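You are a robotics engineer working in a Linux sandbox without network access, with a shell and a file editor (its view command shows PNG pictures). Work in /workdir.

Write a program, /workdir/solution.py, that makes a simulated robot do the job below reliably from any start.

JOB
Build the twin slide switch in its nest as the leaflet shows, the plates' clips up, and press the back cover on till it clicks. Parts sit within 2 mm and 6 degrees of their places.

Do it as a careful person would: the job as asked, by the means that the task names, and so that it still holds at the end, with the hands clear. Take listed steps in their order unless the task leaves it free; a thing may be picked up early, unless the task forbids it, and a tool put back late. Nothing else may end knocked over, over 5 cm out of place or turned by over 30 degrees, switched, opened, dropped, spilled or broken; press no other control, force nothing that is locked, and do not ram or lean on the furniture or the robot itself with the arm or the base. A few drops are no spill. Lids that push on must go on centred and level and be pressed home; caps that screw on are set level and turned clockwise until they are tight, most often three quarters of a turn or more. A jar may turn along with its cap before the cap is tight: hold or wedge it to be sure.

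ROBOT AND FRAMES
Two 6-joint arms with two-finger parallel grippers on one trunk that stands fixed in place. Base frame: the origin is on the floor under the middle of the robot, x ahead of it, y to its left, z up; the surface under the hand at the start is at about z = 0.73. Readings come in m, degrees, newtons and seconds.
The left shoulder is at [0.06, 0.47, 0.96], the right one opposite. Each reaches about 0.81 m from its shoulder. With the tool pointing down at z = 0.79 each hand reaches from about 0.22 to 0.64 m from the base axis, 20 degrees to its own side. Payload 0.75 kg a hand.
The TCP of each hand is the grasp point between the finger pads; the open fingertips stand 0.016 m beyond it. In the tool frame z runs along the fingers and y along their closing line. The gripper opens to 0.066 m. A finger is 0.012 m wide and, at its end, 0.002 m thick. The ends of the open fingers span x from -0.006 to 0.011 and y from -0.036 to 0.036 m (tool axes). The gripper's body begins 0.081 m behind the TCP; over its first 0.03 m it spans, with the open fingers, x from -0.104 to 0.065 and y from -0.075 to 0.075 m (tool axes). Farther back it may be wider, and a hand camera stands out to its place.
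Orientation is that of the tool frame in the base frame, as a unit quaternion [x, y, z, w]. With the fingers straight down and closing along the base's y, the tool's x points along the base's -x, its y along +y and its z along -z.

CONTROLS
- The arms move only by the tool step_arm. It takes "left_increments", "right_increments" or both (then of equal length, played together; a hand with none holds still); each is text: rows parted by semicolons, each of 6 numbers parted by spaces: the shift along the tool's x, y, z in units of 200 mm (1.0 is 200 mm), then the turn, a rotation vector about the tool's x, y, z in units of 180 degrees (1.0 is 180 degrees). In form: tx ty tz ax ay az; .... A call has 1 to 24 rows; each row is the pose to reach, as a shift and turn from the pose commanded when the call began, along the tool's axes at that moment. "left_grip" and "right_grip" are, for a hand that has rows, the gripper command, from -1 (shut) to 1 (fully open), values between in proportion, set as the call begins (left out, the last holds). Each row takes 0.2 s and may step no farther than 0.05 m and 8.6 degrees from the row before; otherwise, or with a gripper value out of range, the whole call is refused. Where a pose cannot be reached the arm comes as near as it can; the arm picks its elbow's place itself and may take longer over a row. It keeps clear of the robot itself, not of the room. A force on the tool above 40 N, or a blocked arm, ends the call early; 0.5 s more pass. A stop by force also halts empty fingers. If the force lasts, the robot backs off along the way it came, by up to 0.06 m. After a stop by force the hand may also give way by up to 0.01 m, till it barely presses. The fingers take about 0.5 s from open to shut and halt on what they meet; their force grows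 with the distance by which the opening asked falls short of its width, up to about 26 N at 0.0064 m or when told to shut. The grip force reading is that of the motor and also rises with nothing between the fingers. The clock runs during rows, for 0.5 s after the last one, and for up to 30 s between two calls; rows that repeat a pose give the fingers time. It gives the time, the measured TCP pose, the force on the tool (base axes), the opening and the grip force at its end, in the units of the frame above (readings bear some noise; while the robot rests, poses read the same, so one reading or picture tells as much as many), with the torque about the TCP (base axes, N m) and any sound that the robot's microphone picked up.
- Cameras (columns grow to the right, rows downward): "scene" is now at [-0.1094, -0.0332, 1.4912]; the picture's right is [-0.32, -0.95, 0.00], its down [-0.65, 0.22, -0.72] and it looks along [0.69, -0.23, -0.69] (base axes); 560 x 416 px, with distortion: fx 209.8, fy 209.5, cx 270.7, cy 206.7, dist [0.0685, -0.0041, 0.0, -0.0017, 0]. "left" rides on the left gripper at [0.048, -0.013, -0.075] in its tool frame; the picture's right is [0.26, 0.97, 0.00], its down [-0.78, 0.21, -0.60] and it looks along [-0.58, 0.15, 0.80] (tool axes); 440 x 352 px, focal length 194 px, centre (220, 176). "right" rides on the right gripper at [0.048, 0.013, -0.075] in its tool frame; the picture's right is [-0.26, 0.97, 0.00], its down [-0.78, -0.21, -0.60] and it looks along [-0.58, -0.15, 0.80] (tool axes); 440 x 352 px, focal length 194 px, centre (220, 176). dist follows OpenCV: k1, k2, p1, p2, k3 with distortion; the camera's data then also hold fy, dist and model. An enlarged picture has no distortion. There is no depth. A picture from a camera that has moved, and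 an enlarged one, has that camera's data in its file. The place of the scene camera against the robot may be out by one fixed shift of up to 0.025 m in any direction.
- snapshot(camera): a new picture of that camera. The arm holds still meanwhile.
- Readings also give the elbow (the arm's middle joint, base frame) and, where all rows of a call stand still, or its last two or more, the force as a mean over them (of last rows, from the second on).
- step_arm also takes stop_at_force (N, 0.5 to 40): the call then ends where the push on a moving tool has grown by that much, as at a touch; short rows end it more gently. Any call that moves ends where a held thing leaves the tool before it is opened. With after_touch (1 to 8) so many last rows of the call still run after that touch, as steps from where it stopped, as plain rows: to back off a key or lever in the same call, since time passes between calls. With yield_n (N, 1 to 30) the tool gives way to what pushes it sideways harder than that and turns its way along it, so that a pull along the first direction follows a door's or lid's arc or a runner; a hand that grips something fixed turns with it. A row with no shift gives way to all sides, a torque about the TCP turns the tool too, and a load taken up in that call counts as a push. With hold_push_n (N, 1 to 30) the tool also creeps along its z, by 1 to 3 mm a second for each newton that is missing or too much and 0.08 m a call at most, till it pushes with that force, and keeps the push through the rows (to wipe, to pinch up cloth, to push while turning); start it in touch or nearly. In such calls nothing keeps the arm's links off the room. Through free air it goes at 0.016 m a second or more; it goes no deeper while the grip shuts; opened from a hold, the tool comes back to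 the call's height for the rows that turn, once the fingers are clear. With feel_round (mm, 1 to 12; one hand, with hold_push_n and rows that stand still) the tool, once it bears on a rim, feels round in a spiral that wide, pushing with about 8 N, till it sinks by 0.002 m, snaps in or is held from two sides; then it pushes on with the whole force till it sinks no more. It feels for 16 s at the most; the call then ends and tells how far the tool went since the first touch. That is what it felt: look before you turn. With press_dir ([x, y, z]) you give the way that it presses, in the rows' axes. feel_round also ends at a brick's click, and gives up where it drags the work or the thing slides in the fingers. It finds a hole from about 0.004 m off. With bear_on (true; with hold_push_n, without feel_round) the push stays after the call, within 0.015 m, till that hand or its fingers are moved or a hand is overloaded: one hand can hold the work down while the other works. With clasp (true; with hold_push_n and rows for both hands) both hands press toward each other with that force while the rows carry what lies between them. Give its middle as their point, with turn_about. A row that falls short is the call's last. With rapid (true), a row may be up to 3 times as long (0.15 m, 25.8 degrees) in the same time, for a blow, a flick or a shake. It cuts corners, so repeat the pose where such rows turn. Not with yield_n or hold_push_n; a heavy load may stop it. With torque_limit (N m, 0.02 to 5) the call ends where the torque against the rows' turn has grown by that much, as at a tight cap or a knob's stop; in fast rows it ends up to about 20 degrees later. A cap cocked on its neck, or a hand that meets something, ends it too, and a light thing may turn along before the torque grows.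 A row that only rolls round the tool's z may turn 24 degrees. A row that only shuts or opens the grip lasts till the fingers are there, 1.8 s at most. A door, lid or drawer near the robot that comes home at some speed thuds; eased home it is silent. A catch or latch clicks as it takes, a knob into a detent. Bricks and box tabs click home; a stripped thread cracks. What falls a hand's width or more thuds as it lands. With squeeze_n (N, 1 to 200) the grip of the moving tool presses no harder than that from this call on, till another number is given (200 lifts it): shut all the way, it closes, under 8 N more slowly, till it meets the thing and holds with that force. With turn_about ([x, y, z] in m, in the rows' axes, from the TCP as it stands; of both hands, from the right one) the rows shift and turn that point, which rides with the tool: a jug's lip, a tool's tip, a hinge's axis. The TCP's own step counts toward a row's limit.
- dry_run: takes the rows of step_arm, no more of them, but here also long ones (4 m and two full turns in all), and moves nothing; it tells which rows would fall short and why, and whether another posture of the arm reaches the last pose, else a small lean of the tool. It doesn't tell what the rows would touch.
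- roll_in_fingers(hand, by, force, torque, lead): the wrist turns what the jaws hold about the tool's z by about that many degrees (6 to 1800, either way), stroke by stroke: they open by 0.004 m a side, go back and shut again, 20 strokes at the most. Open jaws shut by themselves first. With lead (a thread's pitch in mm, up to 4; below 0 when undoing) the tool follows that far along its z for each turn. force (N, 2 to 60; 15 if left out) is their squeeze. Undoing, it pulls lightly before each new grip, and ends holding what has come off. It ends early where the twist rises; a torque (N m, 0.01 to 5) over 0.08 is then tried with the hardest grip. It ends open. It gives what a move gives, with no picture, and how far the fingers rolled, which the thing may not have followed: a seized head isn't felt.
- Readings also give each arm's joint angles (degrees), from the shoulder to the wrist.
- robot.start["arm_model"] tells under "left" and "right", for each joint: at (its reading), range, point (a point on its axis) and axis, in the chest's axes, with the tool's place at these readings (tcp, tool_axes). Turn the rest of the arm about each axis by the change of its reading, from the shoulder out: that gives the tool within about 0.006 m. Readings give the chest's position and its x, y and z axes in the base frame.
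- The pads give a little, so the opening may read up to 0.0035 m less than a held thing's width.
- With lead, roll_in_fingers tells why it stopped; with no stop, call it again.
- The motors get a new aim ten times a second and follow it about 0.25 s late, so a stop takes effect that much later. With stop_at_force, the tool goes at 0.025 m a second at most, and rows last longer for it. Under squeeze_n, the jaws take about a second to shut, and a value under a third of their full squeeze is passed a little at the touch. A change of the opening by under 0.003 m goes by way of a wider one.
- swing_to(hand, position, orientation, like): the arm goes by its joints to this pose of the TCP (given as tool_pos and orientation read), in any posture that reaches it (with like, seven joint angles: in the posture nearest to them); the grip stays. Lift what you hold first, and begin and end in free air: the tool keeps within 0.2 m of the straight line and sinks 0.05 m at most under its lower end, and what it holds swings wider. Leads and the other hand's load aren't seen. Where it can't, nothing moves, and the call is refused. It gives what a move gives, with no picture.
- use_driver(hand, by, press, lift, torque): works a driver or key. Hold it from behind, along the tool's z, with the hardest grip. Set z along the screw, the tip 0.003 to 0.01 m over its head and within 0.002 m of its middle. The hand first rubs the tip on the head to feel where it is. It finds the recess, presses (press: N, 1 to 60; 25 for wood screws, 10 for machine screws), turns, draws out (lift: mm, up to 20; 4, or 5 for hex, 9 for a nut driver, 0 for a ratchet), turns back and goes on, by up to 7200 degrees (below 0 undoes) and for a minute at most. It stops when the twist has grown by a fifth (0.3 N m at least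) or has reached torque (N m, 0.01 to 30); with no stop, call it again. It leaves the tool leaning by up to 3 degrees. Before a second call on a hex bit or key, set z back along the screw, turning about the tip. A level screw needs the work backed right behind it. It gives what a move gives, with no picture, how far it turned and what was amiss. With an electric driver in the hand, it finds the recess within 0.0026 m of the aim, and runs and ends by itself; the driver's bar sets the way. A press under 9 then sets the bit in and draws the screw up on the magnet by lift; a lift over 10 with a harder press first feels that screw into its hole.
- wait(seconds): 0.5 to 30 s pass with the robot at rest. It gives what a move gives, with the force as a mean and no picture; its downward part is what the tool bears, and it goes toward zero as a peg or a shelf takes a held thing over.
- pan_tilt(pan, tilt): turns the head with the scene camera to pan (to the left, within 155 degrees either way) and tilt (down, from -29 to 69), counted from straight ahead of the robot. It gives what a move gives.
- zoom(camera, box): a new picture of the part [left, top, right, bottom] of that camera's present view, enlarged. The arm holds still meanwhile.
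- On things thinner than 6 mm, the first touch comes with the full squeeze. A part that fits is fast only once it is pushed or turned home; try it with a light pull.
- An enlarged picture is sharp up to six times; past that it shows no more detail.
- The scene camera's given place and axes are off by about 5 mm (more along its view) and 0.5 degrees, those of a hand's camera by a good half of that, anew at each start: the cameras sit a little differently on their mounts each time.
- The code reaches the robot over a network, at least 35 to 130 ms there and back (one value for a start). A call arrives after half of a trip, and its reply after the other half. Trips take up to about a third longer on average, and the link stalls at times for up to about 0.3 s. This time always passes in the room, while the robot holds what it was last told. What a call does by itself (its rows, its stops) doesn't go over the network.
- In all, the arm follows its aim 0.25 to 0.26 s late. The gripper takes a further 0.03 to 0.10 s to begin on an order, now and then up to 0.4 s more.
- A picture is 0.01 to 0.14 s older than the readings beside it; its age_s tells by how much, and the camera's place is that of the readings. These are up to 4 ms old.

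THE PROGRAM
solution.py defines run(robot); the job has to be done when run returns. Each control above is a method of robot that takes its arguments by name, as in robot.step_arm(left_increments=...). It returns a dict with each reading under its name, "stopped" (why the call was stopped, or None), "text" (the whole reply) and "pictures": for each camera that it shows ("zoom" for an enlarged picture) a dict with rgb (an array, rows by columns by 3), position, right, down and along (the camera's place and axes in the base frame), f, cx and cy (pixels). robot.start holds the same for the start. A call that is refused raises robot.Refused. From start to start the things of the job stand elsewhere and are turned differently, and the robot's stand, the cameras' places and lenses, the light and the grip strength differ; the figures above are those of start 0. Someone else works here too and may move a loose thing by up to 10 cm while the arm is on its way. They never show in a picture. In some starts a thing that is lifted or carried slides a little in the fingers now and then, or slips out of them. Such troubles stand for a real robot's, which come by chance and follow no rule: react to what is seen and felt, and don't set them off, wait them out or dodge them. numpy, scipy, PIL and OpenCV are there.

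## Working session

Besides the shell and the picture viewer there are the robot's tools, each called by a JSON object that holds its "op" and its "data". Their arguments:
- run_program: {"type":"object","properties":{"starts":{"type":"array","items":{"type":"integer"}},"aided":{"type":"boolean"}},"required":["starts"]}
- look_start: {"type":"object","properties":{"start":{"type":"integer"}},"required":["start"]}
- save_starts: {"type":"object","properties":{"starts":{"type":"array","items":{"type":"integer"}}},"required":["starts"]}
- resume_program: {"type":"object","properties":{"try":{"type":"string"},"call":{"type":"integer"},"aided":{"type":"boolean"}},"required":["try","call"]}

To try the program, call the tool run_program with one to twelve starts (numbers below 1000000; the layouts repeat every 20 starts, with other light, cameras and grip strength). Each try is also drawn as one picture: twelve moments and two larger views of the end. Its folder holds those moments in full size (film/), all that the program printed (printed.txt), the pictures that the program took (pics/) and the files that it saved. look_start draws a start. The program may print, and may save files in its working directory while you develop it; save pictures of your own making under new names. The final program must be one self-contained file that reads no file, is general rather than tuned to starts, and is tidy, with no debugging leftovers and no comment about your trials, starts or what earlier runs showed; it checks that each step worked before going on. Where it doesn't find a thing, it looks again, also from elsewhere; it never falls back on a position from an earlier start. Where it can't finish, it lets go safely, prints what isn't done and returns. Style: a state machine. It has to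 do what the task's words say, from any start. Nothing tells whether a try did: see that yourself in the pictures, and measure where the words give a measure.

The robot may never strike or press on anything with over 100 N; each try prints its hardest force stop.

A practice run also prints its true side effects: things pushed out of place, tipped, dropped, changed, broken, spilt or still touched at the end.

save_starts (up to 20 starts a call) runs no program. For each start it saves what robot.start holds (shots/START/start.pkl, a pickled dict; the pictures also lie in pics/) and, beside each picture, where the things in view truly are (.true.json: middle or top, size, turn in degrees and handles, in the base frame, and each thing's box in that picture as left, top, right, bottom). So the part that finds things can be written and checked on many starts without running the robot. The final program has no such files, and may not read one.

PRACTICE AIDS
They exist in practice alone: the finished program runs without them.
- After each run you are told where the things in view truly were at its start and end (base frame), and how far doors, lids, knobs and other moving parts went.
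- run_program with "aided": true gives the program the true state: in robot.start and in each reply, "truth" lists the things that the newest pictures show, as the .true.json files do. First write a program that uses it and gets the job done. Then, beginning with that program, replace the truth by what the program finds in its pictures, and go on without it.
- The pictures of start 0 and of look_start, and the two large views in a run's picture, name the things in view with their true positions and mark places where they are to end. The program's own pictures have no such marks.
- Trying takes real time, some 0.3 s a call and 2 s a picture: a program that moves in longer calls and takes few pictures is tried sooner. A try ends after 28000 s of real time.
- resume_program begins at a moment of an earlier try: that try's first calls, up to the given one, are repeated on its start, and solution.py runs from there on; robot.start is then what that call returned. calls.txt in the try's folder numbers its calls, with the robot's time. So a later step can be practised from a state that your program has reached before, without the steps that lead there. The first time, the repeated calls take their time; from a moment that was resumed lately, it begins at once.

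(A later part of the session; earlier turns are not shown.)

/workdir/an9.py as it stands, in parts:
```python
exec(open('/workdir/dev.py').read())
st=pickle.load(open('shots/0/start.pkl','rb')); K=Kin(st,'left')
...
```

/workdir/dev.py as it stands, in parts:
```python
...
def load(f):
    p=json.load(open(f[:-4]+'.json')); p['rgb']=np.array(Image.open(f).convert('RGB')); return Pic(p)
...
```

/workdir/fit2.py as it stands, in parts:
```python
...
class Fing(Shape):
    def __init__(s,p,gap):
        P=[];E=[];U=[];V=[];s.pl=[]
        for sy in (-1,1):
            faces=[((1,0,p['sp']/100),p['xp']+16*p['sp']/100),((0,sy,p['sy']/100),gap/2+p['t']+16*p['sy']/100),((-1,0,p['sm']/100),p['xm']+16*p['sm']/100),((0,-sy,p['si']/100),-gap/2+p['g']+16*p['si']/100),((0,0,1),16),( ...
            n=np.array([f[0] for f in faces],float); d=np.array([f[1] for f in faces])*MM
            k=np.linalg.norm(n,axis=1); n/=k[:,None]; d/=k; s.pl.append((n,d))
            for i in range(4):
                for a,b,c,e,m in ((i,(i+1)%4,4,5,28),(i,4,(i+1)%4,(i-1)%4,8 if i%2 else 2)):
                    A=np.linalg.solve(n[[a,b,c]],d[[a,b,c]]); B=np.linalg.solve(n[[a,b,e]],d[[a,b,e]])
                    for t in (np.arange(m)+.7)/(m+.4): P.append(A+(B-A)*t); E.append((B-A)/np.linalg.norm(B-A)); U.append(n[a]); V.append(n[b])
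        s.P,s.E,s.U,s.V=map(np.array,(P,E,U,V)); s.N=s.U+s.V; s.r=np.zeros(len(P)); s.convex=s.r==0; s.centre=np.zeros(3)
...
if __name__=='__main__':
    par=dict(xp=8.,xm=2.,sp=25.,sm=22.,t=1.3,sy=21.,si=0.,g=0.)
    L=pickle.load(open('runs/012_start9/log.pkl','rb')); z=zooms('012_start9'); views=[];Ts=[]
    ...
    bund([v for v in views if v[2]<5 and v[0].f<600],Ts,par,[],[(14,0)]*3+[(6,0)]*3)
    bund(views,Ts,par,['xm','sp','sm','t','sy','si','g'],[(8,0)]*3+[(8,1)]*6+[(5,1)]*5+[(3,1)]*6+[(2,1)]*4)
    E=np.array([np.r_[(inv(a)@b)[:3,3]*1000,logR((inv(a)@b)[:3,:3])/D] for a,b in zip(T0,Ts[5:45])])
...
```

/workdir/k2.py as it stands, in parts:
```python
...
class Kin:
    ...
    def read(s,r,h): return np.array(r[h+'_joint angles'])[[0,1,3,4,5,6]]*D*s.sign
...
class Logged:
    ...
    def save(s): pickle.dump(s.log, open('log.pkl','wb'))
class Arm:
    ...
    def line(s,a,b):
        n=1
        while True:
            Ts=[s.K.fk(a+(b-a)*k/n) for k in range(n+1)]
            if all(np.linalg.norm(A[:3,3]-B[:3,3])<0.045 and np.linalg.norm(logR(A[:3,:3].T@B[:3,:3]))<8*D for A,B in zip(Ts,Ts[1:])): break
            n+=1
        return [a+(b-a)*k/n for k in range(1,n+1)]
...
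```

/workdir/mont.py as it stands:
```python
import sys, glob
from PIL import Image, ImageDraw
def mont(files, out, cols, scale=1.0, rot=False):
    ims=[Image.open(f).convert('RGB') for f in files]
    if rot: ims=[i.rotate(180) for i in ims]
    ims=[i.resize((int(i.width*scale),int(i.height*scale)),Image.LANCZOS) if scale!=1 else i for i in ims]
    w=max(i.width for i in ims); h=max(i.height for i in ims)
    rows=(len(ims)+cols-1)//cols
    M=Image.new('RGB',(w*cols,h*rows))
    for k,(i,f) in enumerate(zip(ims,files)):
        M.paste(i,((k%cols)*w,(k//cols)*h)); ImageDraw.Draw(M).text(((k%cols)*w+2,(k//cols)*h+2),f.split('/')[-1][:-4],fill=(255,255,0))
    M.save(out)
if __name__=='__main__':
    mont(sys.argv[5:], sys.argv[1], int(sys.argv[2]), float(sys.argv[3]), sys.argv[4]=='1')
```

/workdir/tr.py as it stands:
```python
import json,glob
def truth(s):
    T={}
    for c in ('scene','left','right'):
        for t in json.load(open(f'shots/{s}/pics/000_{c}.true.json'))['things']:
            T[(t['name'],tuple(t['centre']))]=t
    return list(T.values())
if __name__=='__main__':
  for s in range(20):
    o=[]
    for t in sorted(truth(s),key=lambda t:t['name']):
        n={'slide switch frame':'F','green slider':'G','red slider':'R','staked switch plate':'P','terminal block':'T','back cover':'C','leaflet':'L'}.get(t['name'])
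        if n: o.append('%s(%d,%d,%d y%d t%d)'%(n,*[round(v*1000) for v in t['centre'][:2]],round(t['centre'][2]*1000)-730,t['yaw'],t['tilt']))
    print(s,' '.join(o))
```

```bash
cd /workdir
sed -n '/^def run/,$p' runs/006_start0/solution.py; python3 mont.py /tmp/m.png 3 1.0 0 runs/006_start{0,1,4,6,7,9}/pics/004_zoom.png
```

```text
def run(robot):
    A = Arms(robot)
    T = robot.start['truth']
    py = [t['centre'][1] for t in T if 'plate' in t['name']][0]
    r = A.move(left=([0.22,0.55,1.0],DOWN), right=([0.22,-0.55,1.0],DOWN))
    r = robot.pan_tilt(pan=0, tilt=50)
    r = robot.snapshot(camera='scene'); c = r['pictures']['scene']
    zs(robot,c,[0.45,0.0,0.73],0.5)
    zs(robot,c,[0.73,py+0.1,0.86],0.25)
    zs(robot,c,[0.48,py+0.1,0.73],0.2)
    h = 'right' if py < 0 else 'left'
    sgn = 1 if h=='right' else -1
    R = Rz(35*sgn)@Ry(-5)@DOWN
    P = np.array([0.495,py,0.745])
    A.move(**{h:(P+Rz(35*sgn)@[-0.06,0,0.10],R)})
    r = robot.snapshot(camera=h); c = r['pictures'][h]
    zoom_at(robot,h,c,P,0.07)
```

View /tmp/m.png

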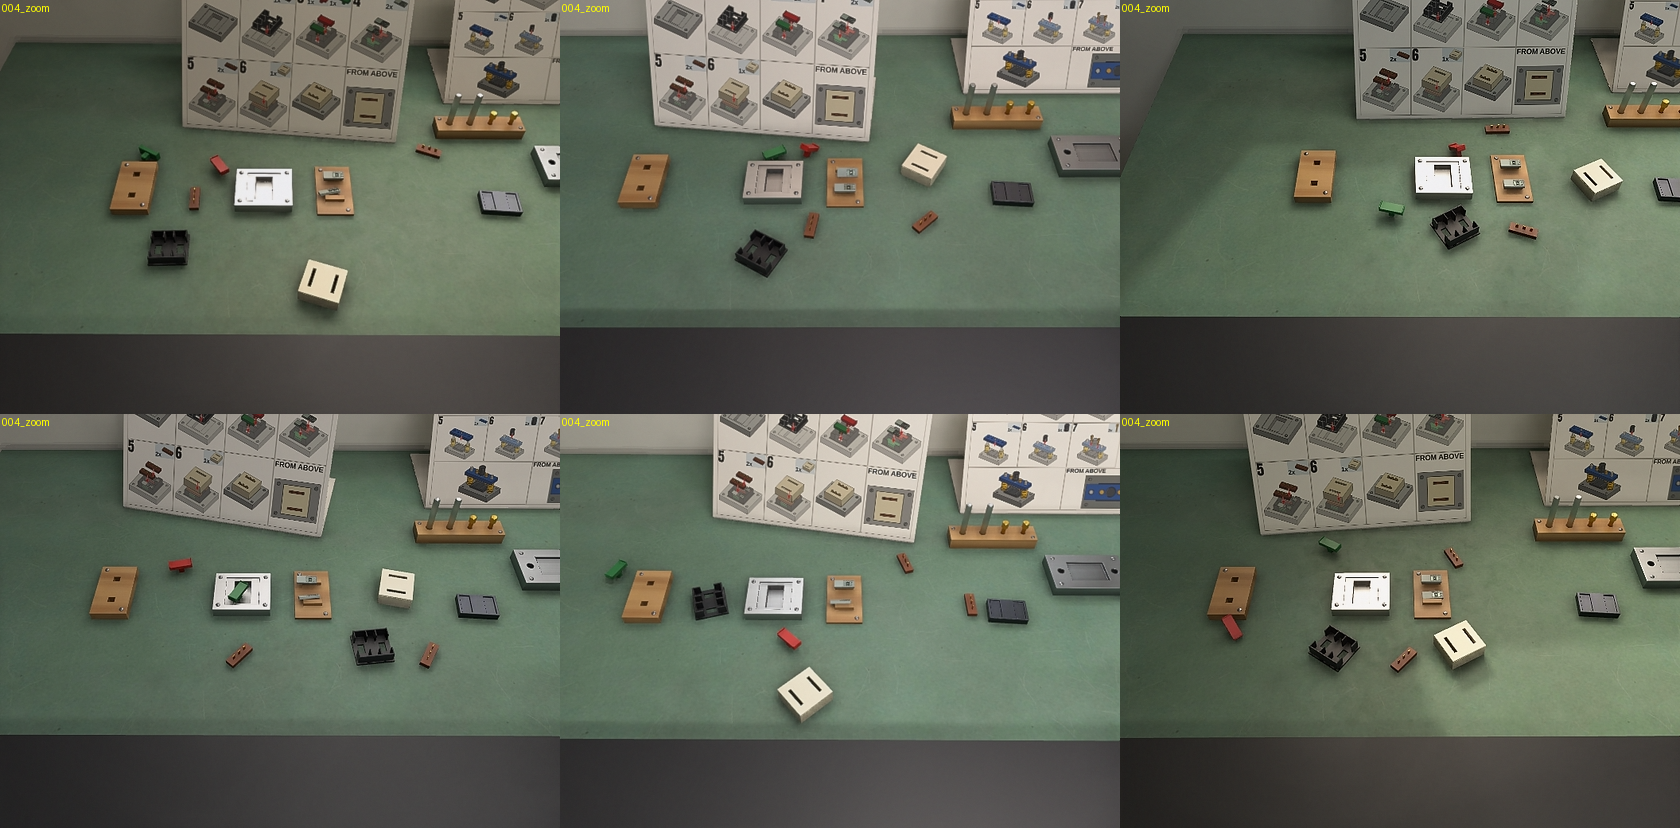

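```bash
cd /workdir; z=($(ls runs/012_start9/pics/*zoom.png)); y=($(ls runs/011_start11/pics/*zoom.png)); python3 mont.py /tmp/m.png 4 0.95 0 ${z[0]} ${z[3]} ${z[6]} ${z[9]} ${z[1]} ${z[4]} ${z[7]} ${z[10]} ${y[36]} ${y[37]} ${y[38]} ${y[39]}
```

```text
(no output)
```

View /tmp/m.png

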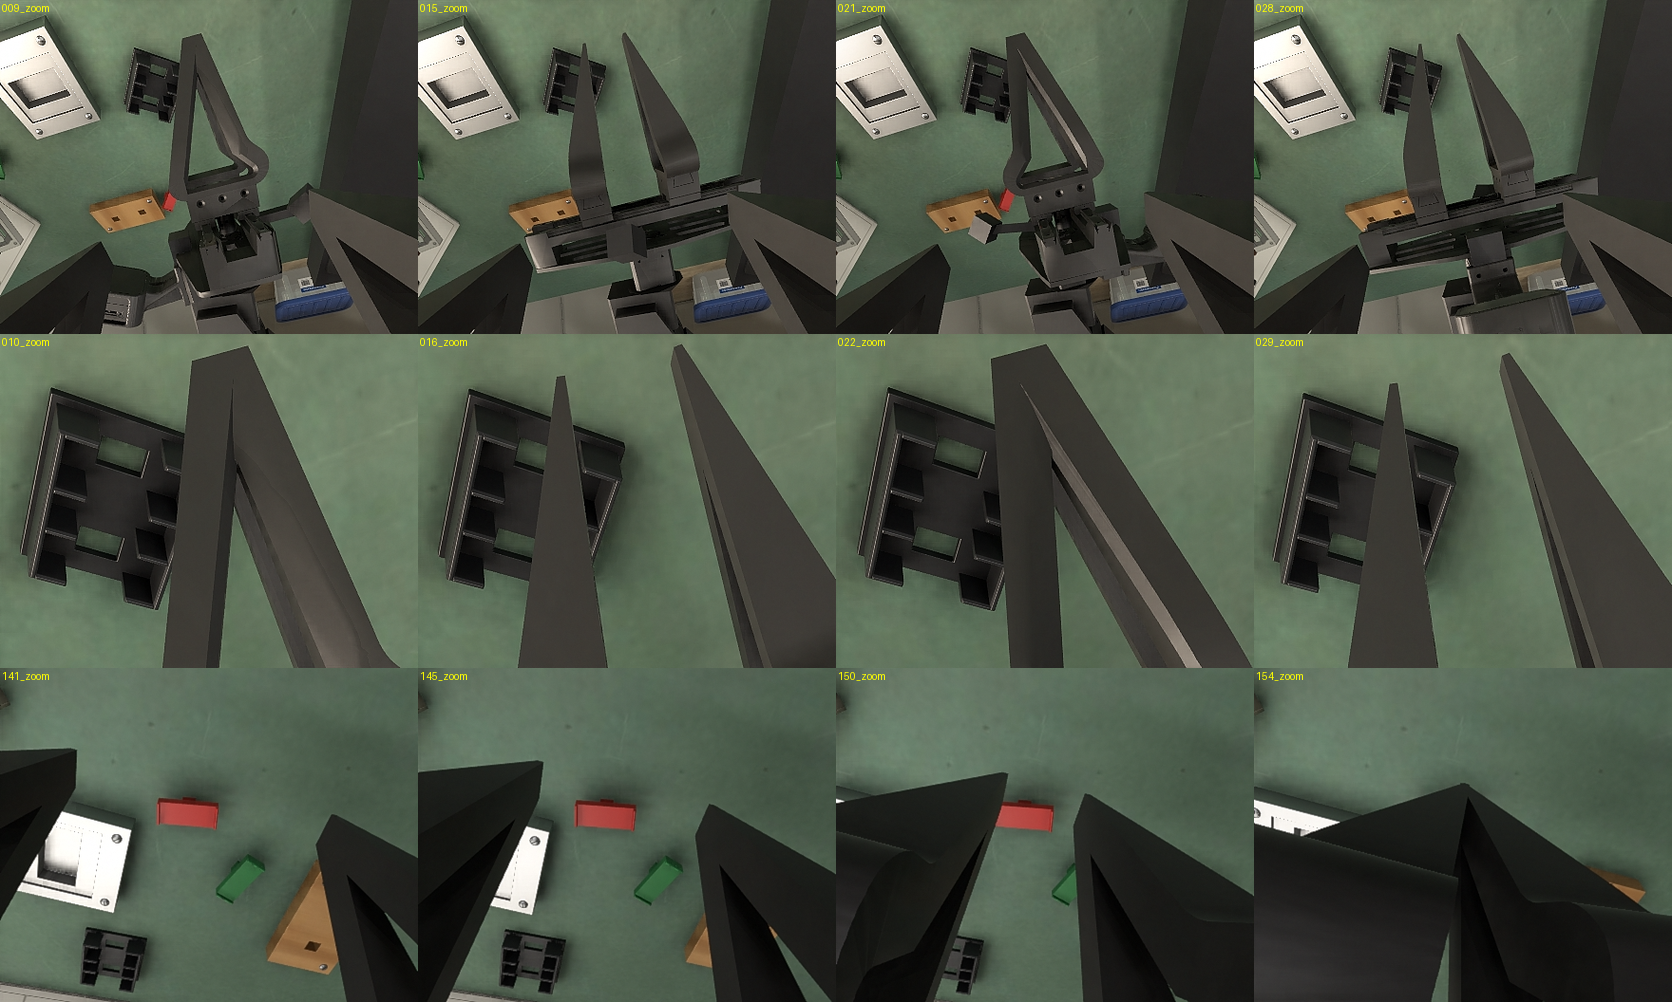

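```bash
cd /workdir; export OMP_NUM_THREADS=1 OPENBLAS_NUM_THREADS=1; sed -i "s/par=dict(xp=8.,xm=2.,sp=25.,sm=22.,t=1.3,sy=21.,si=0.,g=0.)/par=dict(xp=8.,xm=1.8,sp=19.,sm=35.5,t=1.6,sy=27.,si=0.,g=0.)/; s/\['xm','sp','sm','t','sy','si','g'\]/['xm','sp','sm','t','sy','g','si']/; s/((0,0,-1),40)/((0,0,-1),25)/" fit2.py; time python3 fit2.py
```

```text
[0.38 0.62 0.31 0.74 0.81]

[0.18 0.1  0.17 0.2  0.17 0.14 0.2  0.16 0.18 0.2  0.18 0.2  0.11 0.23 0.16 0.16 0.16 0.2  0.17 0.18 0.18 0.22 0.15 0.2  0.15 0.16 0.17 0.19 0.11 0.16 0.14 0.18 0.16 0.17 0.15 0.19 0.17 0.17 0.14
 0.17 0.14 0.21 0.17 0.18 0.16 0.16 0.14 0.16 0.17 0.21 0.18 0.19 0.17 0.27 0.27 0.19]
xm=1.78(0.04) sp=19.81(0.08) sm=36.68(0.17) t=1.52(0.04) sy=45.15(0.16) g=0.05(0.02) si=-10.22(0.07)
left [ 1.94 -1.09 -0.67  0.05 -0.   -0.08] [2.04 2.11 2.03 0.09 0.06 0.13]
right [-0.15  0.19 -1.09  0.04 -0.01 -0.12] [1.65 1.32 2.83 0.09 0.05 0.15]
[ 46.85 -12.02 -74.24 -31.16 -23.98  72.47] [2.05 1.88 2.07 0.06 0.08 0.15]
[ 48.7  -13.25 -74.85 -31.17 -23.99  72.41] [0.59 0.71 0.16 0.07 0.08 0.06]
[ 48.23  12.4  -73.59 -25.64 -33.4  100.91] [1.52 1.33 2.8  0.09 0.07 0.16]
[ 48.25  12.68 -74.71 -25.63 -33.37 100.81] [0.34 0.19 0.21 0.08 0.09 0.07]
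real	0m55.577s
user	0m53.981s
sys	0m1.413s
```

View /tmp/m.png

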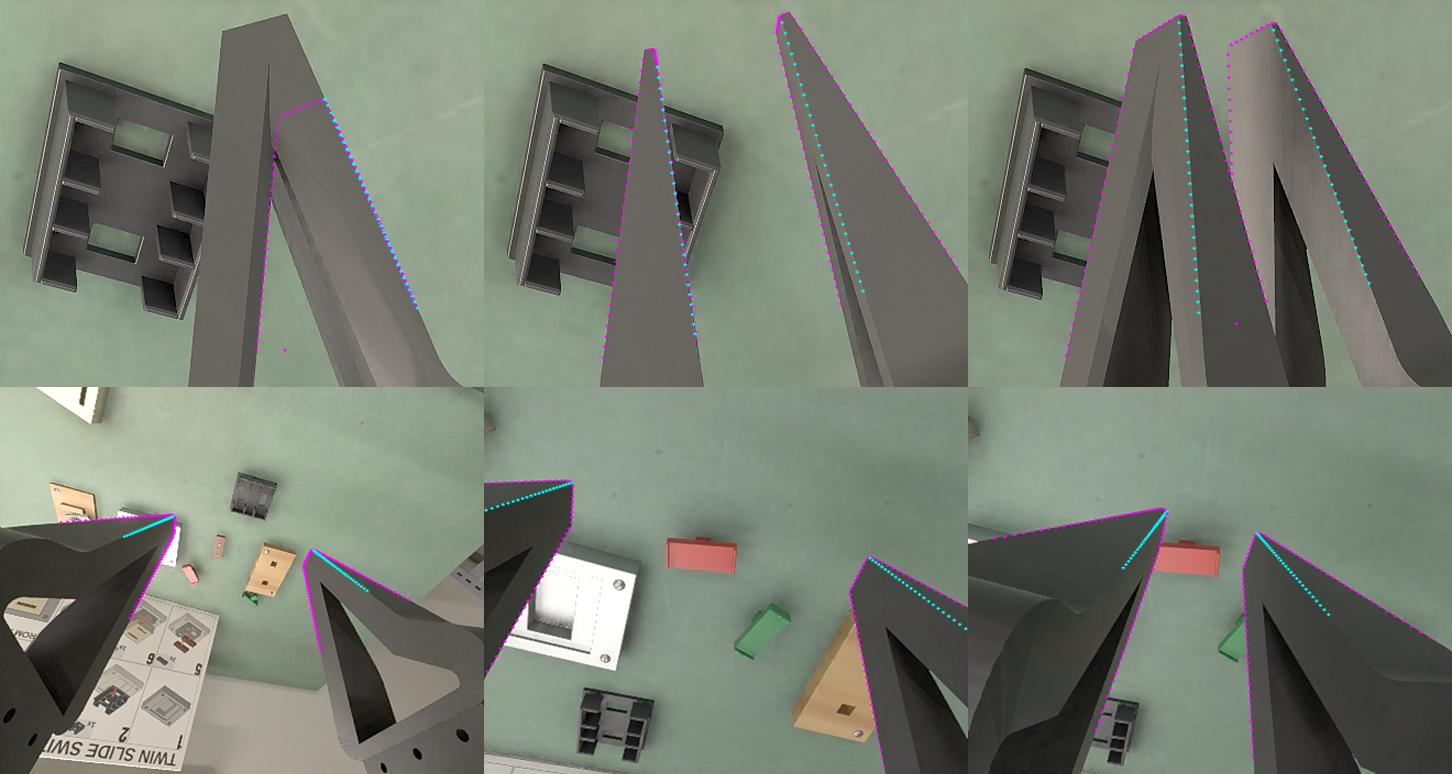

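```bash
cd /workdir; export OMP_NUM_THREADS=1 OPENBLAS_NUM_THREADS=1
cat > an10.py <<'E'
exec(open('/workdir/dev.py').read())
def feat(rgb):
    L=np.log(cv2.GaussianBlur(rgb.astype(np.float32),(0,0),0.6)+8)
    F=np.dstack([L.mean(2),L[...,0]-L[...,1],L[...,2]-L[...,1]])
    g=(F[...,1]<-0.08)&(F[...,2]<-0.05); b=np.median(F[g],0)
    return F-b,b
names={'slide switch frame':(0,0,0),'green slider':(0,160,0),'red slider':(255,0,0),'staked switch plate':(0,0,255),'terminal block':(150,70,0),'back cover':(220,200,0)}
im=np.full((800,1600,3),255,np.uint8); B=[]; med={k:[] for k in names}
for s in range(20):
    for c in ('scene','left','right'):
        rgb=np.array(Image.open(f'shots/{s}/pics/000_{c}.png').convert('RGB')); F,b=feat(rgb); B.append(b)
        for t in json.load(open(f'shots/{s}/pics/000_{c}.true.json'))['things']:
            if t['name'] not in names or c=='scene': continue
            bx=[v for k,v in t.items() if 'box' in k][0]; l,tp,r,bt=bx; w,h=r-l,bt-tp
            P=F[int(tp+h*.35):int(bt-h*.35)+1,int(l+w*.35):int(r-w*.35)+1].reshape(-1,3)
            if len(P)==0: continue
            med[t['name']].append(np.median(P,0))
            for p in P[::max(1,len(P)//25)]:
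                cv2.circle(im,(int(300+p[1]*300),int(400-p[2]*400)),1,names[t['name']],-1); cv2.circle(im,(int(1100+p[1]*300),int(300-p[0]*250)),1,names[t['name']],-1)
for v in np.arange(-1,1.6,.5):
    for x0 in (300,1100): cv2.line(im,(int(x0+v*300),0),(int(x0+v*300),800),(200,200,200)); cv2.putText(im,str(v),(int(x0+v*300),790),0,.5,(0,0,0))
    cv2.line(im,(0,int(400-v*400)),(790,int(400-v*400)),(200,200,200)); cv2.line(im,(810,int(300+v*250)),(1600,int(300+v*250)),(200,200,200)); cv2.putText(im,str(-v),(810,int(300+v*250)),0,.5,(0,0,0))
Image.fromarray(im).save('/tmp/m.png'); print(np.mean(B,0),np.std(B,0),np.min(B,0),np.max(B,0))
for k,v in med.items(): print(k,len(v),np.percentile(v,[15,50,85],axis=0).T.round(2).tolist())
E
python3 an10.py
```

```text
Traceback (most recent call last):
  File "/workdir/an10.py", line 14, in <module>
    bx=[v for k,v in t.items() if 'box' in k][0]; l,tp,r,bt=bx; w,h=r-l,bt-tp
       ~~~~~~~~~~~~~~~~~~~~~~~~~~~~~~~~~~~~~~^^^
IndexError: list index out of range
```

View /tmp/m.png

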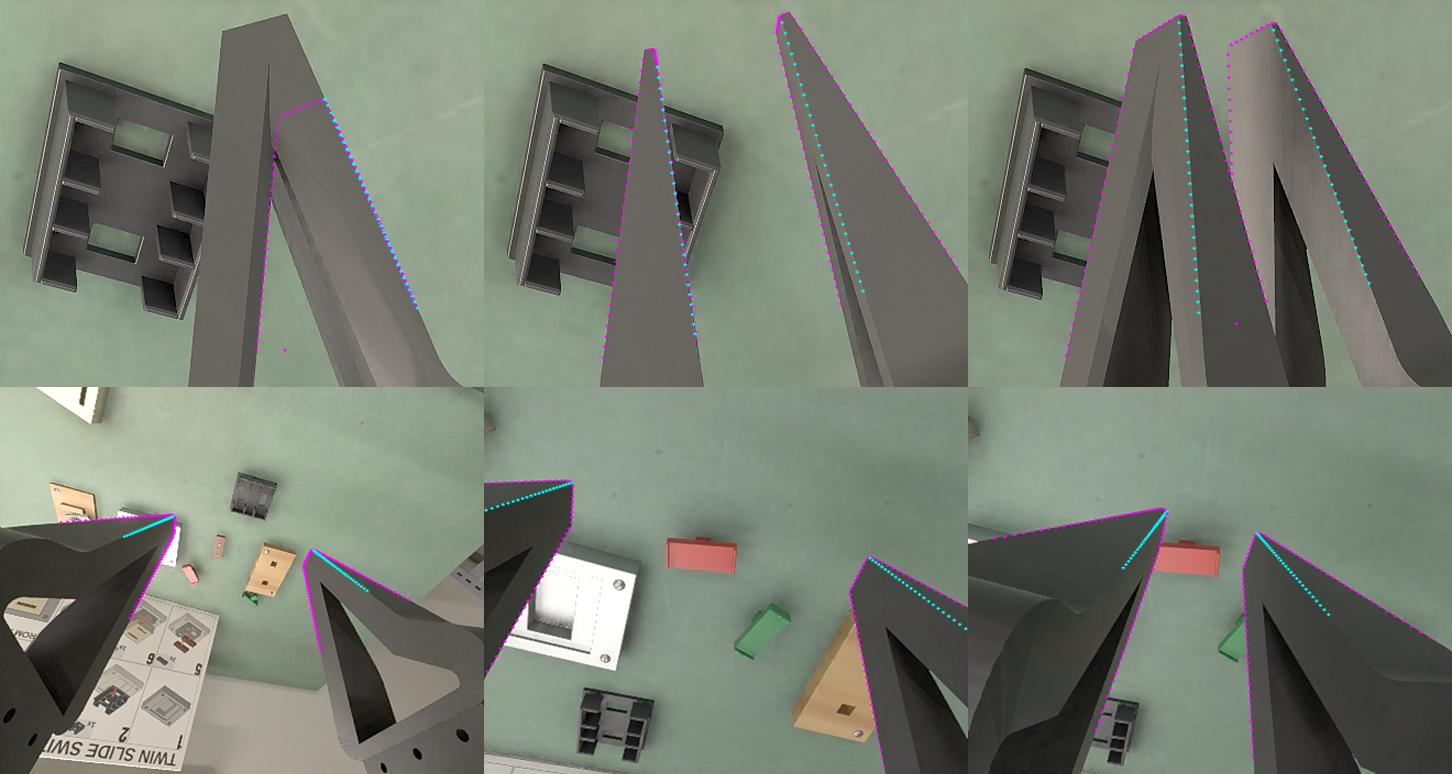

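```bash
cd /workdir; export OMP_NUM_THREADS=1 OPENBLAS_NUM_THREADS=1; python3 -c "
import json; print(json.load(open('shots/1/pics/000_left.true.json'))['things'][0])"; sed -i "s/bx=\[v for k,v in t.items() if 'box' in k\]\[0\]/bx=[v for k,v in t.items() if isinstance(v,list) and len(v)==4 and isinstance(v[0],int)][0]/" an10.py; python3 an10.py
```

```text
{'name': 'slide switch frame', 'centre': [0.346, 0.13, 0.74], 'size': [0.059, 0.063, 0.021], 'yaw': 150.0, 'tilt': 0, 'foot_top_z': [0.73, 0.751], 'box': [107, 0, 176, 45]}Traceback (most recent call last):
  File "/workdir/an10.py", line 14, in <module>
    bx=[v for k,v in t.items() if isinstance(v,list) and len(v)==4 and isinstance(v[0],int)][0]; l,tp,r,bt=bx; w,h=r-l,bt-tp
       ~~~~~~~~~~~~~~~~~~~~~~~~~~~~~~~~~~~~~~~~~~~~~~~~~~~~~~~~~~~~~~~~~~~~~~~~~~~~~~~~~~~~~^^^
IndexError: list index out of range
```

View /tmp/m.png

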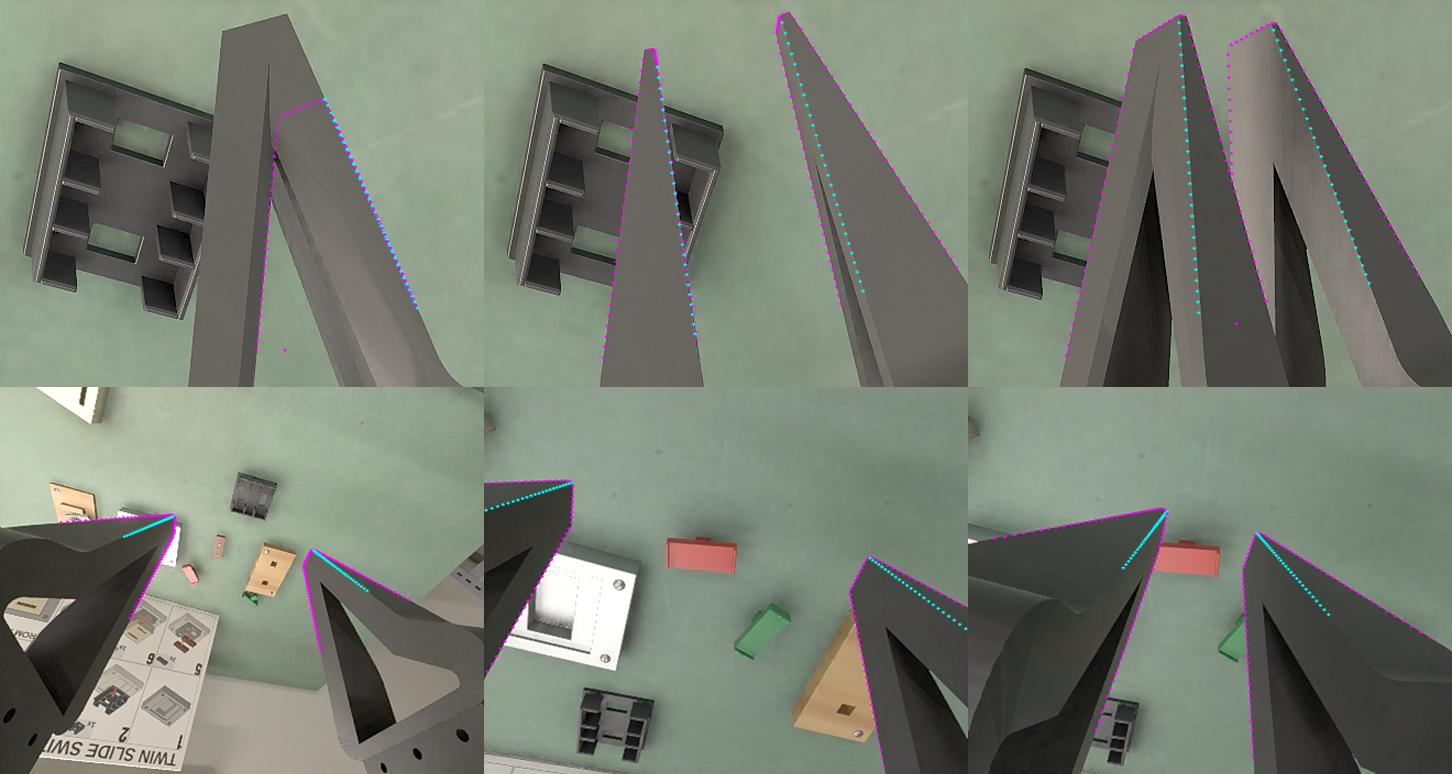

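```bash
cd /workdir; export OMP_NUM_THREADS=1 OPENBLAS_NUM_THREADS=1; sed -i "s/or c=='scene': continue/or c=='scene' or 'box' not in t: continue/" an10.py; python3 an10.py; python3 -c "
exec(open('tr.py').read().split('if __name')[0])
for s in (0,1,13):
  for t in truth(s): print(s,t['name'],t['size'],t['foot_top_z'],t['tilt'])" | grep -v -e pillar -e spring -e punch | sort -u -k2 | head -40
```

```text
[ 4.83 -0.17 -0.16] [0.16 0.03 0.04] [ 4.42 -0.25 -0.3 ] [ 5.18 -0.09 -0.06]
slide switch frame 33 [[-1.1, -0.73, -0.4], [0.12, 0.17, 0.19], [0.08, 0.15, 0.17]]
green slider 20 [[-0.47, -0.29, 0.12], [-0.56, -0.47, -0.21], [-0.37, -0.33, -0.18]]
red slider 30 [[-0.59, -0.25, 0.01], [1.05, 1.26, 1.45], [-0.01, 0.05, 0.1]]
staked switch plate 59 [[0.12, 0.29, 0.45], [0.12, 0.14, 0.16], [0.07, 0.09, 0.11]]
terminal block 55 [[-0.56, -0.27, -0.11], [0.48, 0.58, 0.65], [-0.22, -0.12, -0.05]]
back cover 25 [[0.45, 0.59, 0.71], [0.14, 0.18, 0.21], [0.03, 0.07, 0.12]]
0 back cover [0.059, 0.063, 0.025] [0.73, 0.755] 0
13 green slider [0.042, 0.017, 0.025] [0.727, 0.748] 77
0 green slider [0.042, 0.017, 0.025] [0.73, 0.747] 90
1 green slider [0.042, 0.017, 0.025] [0.73, 0.755] 0
0 leaflet [0.42, 0.193, 0.265] [0.73, 0.995] 0
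0 nest insert [0.068, 0.044, 0.014] [0.73, 0.744] 0
1 red slider [0.042, 0.017, 0.025] [0.719, 0.765] 40
0 red slider [0.042, 0.017, 0.025] [0.73, 0.755] 0
0 slide switch frame [0.059, 0.063, 0.021] [0.73, 0.751] 0
13 staked switch plate [0.037, 0.017, 0.005] [0.736, 0.741] 0
0 staked switch plate [0.037, 0.017, 0.005] [0.736, 0.749] 34
1 staked switch plate [0.037, 0.017, 0.005] [0.736, 0.75] 40
0 staked switch plate [0.037, 0.017, 0.005] [0.744, 0.749] 0
0 terminal block [0.047, 0.017, 0.018] [0.73, 0.748] 0
```

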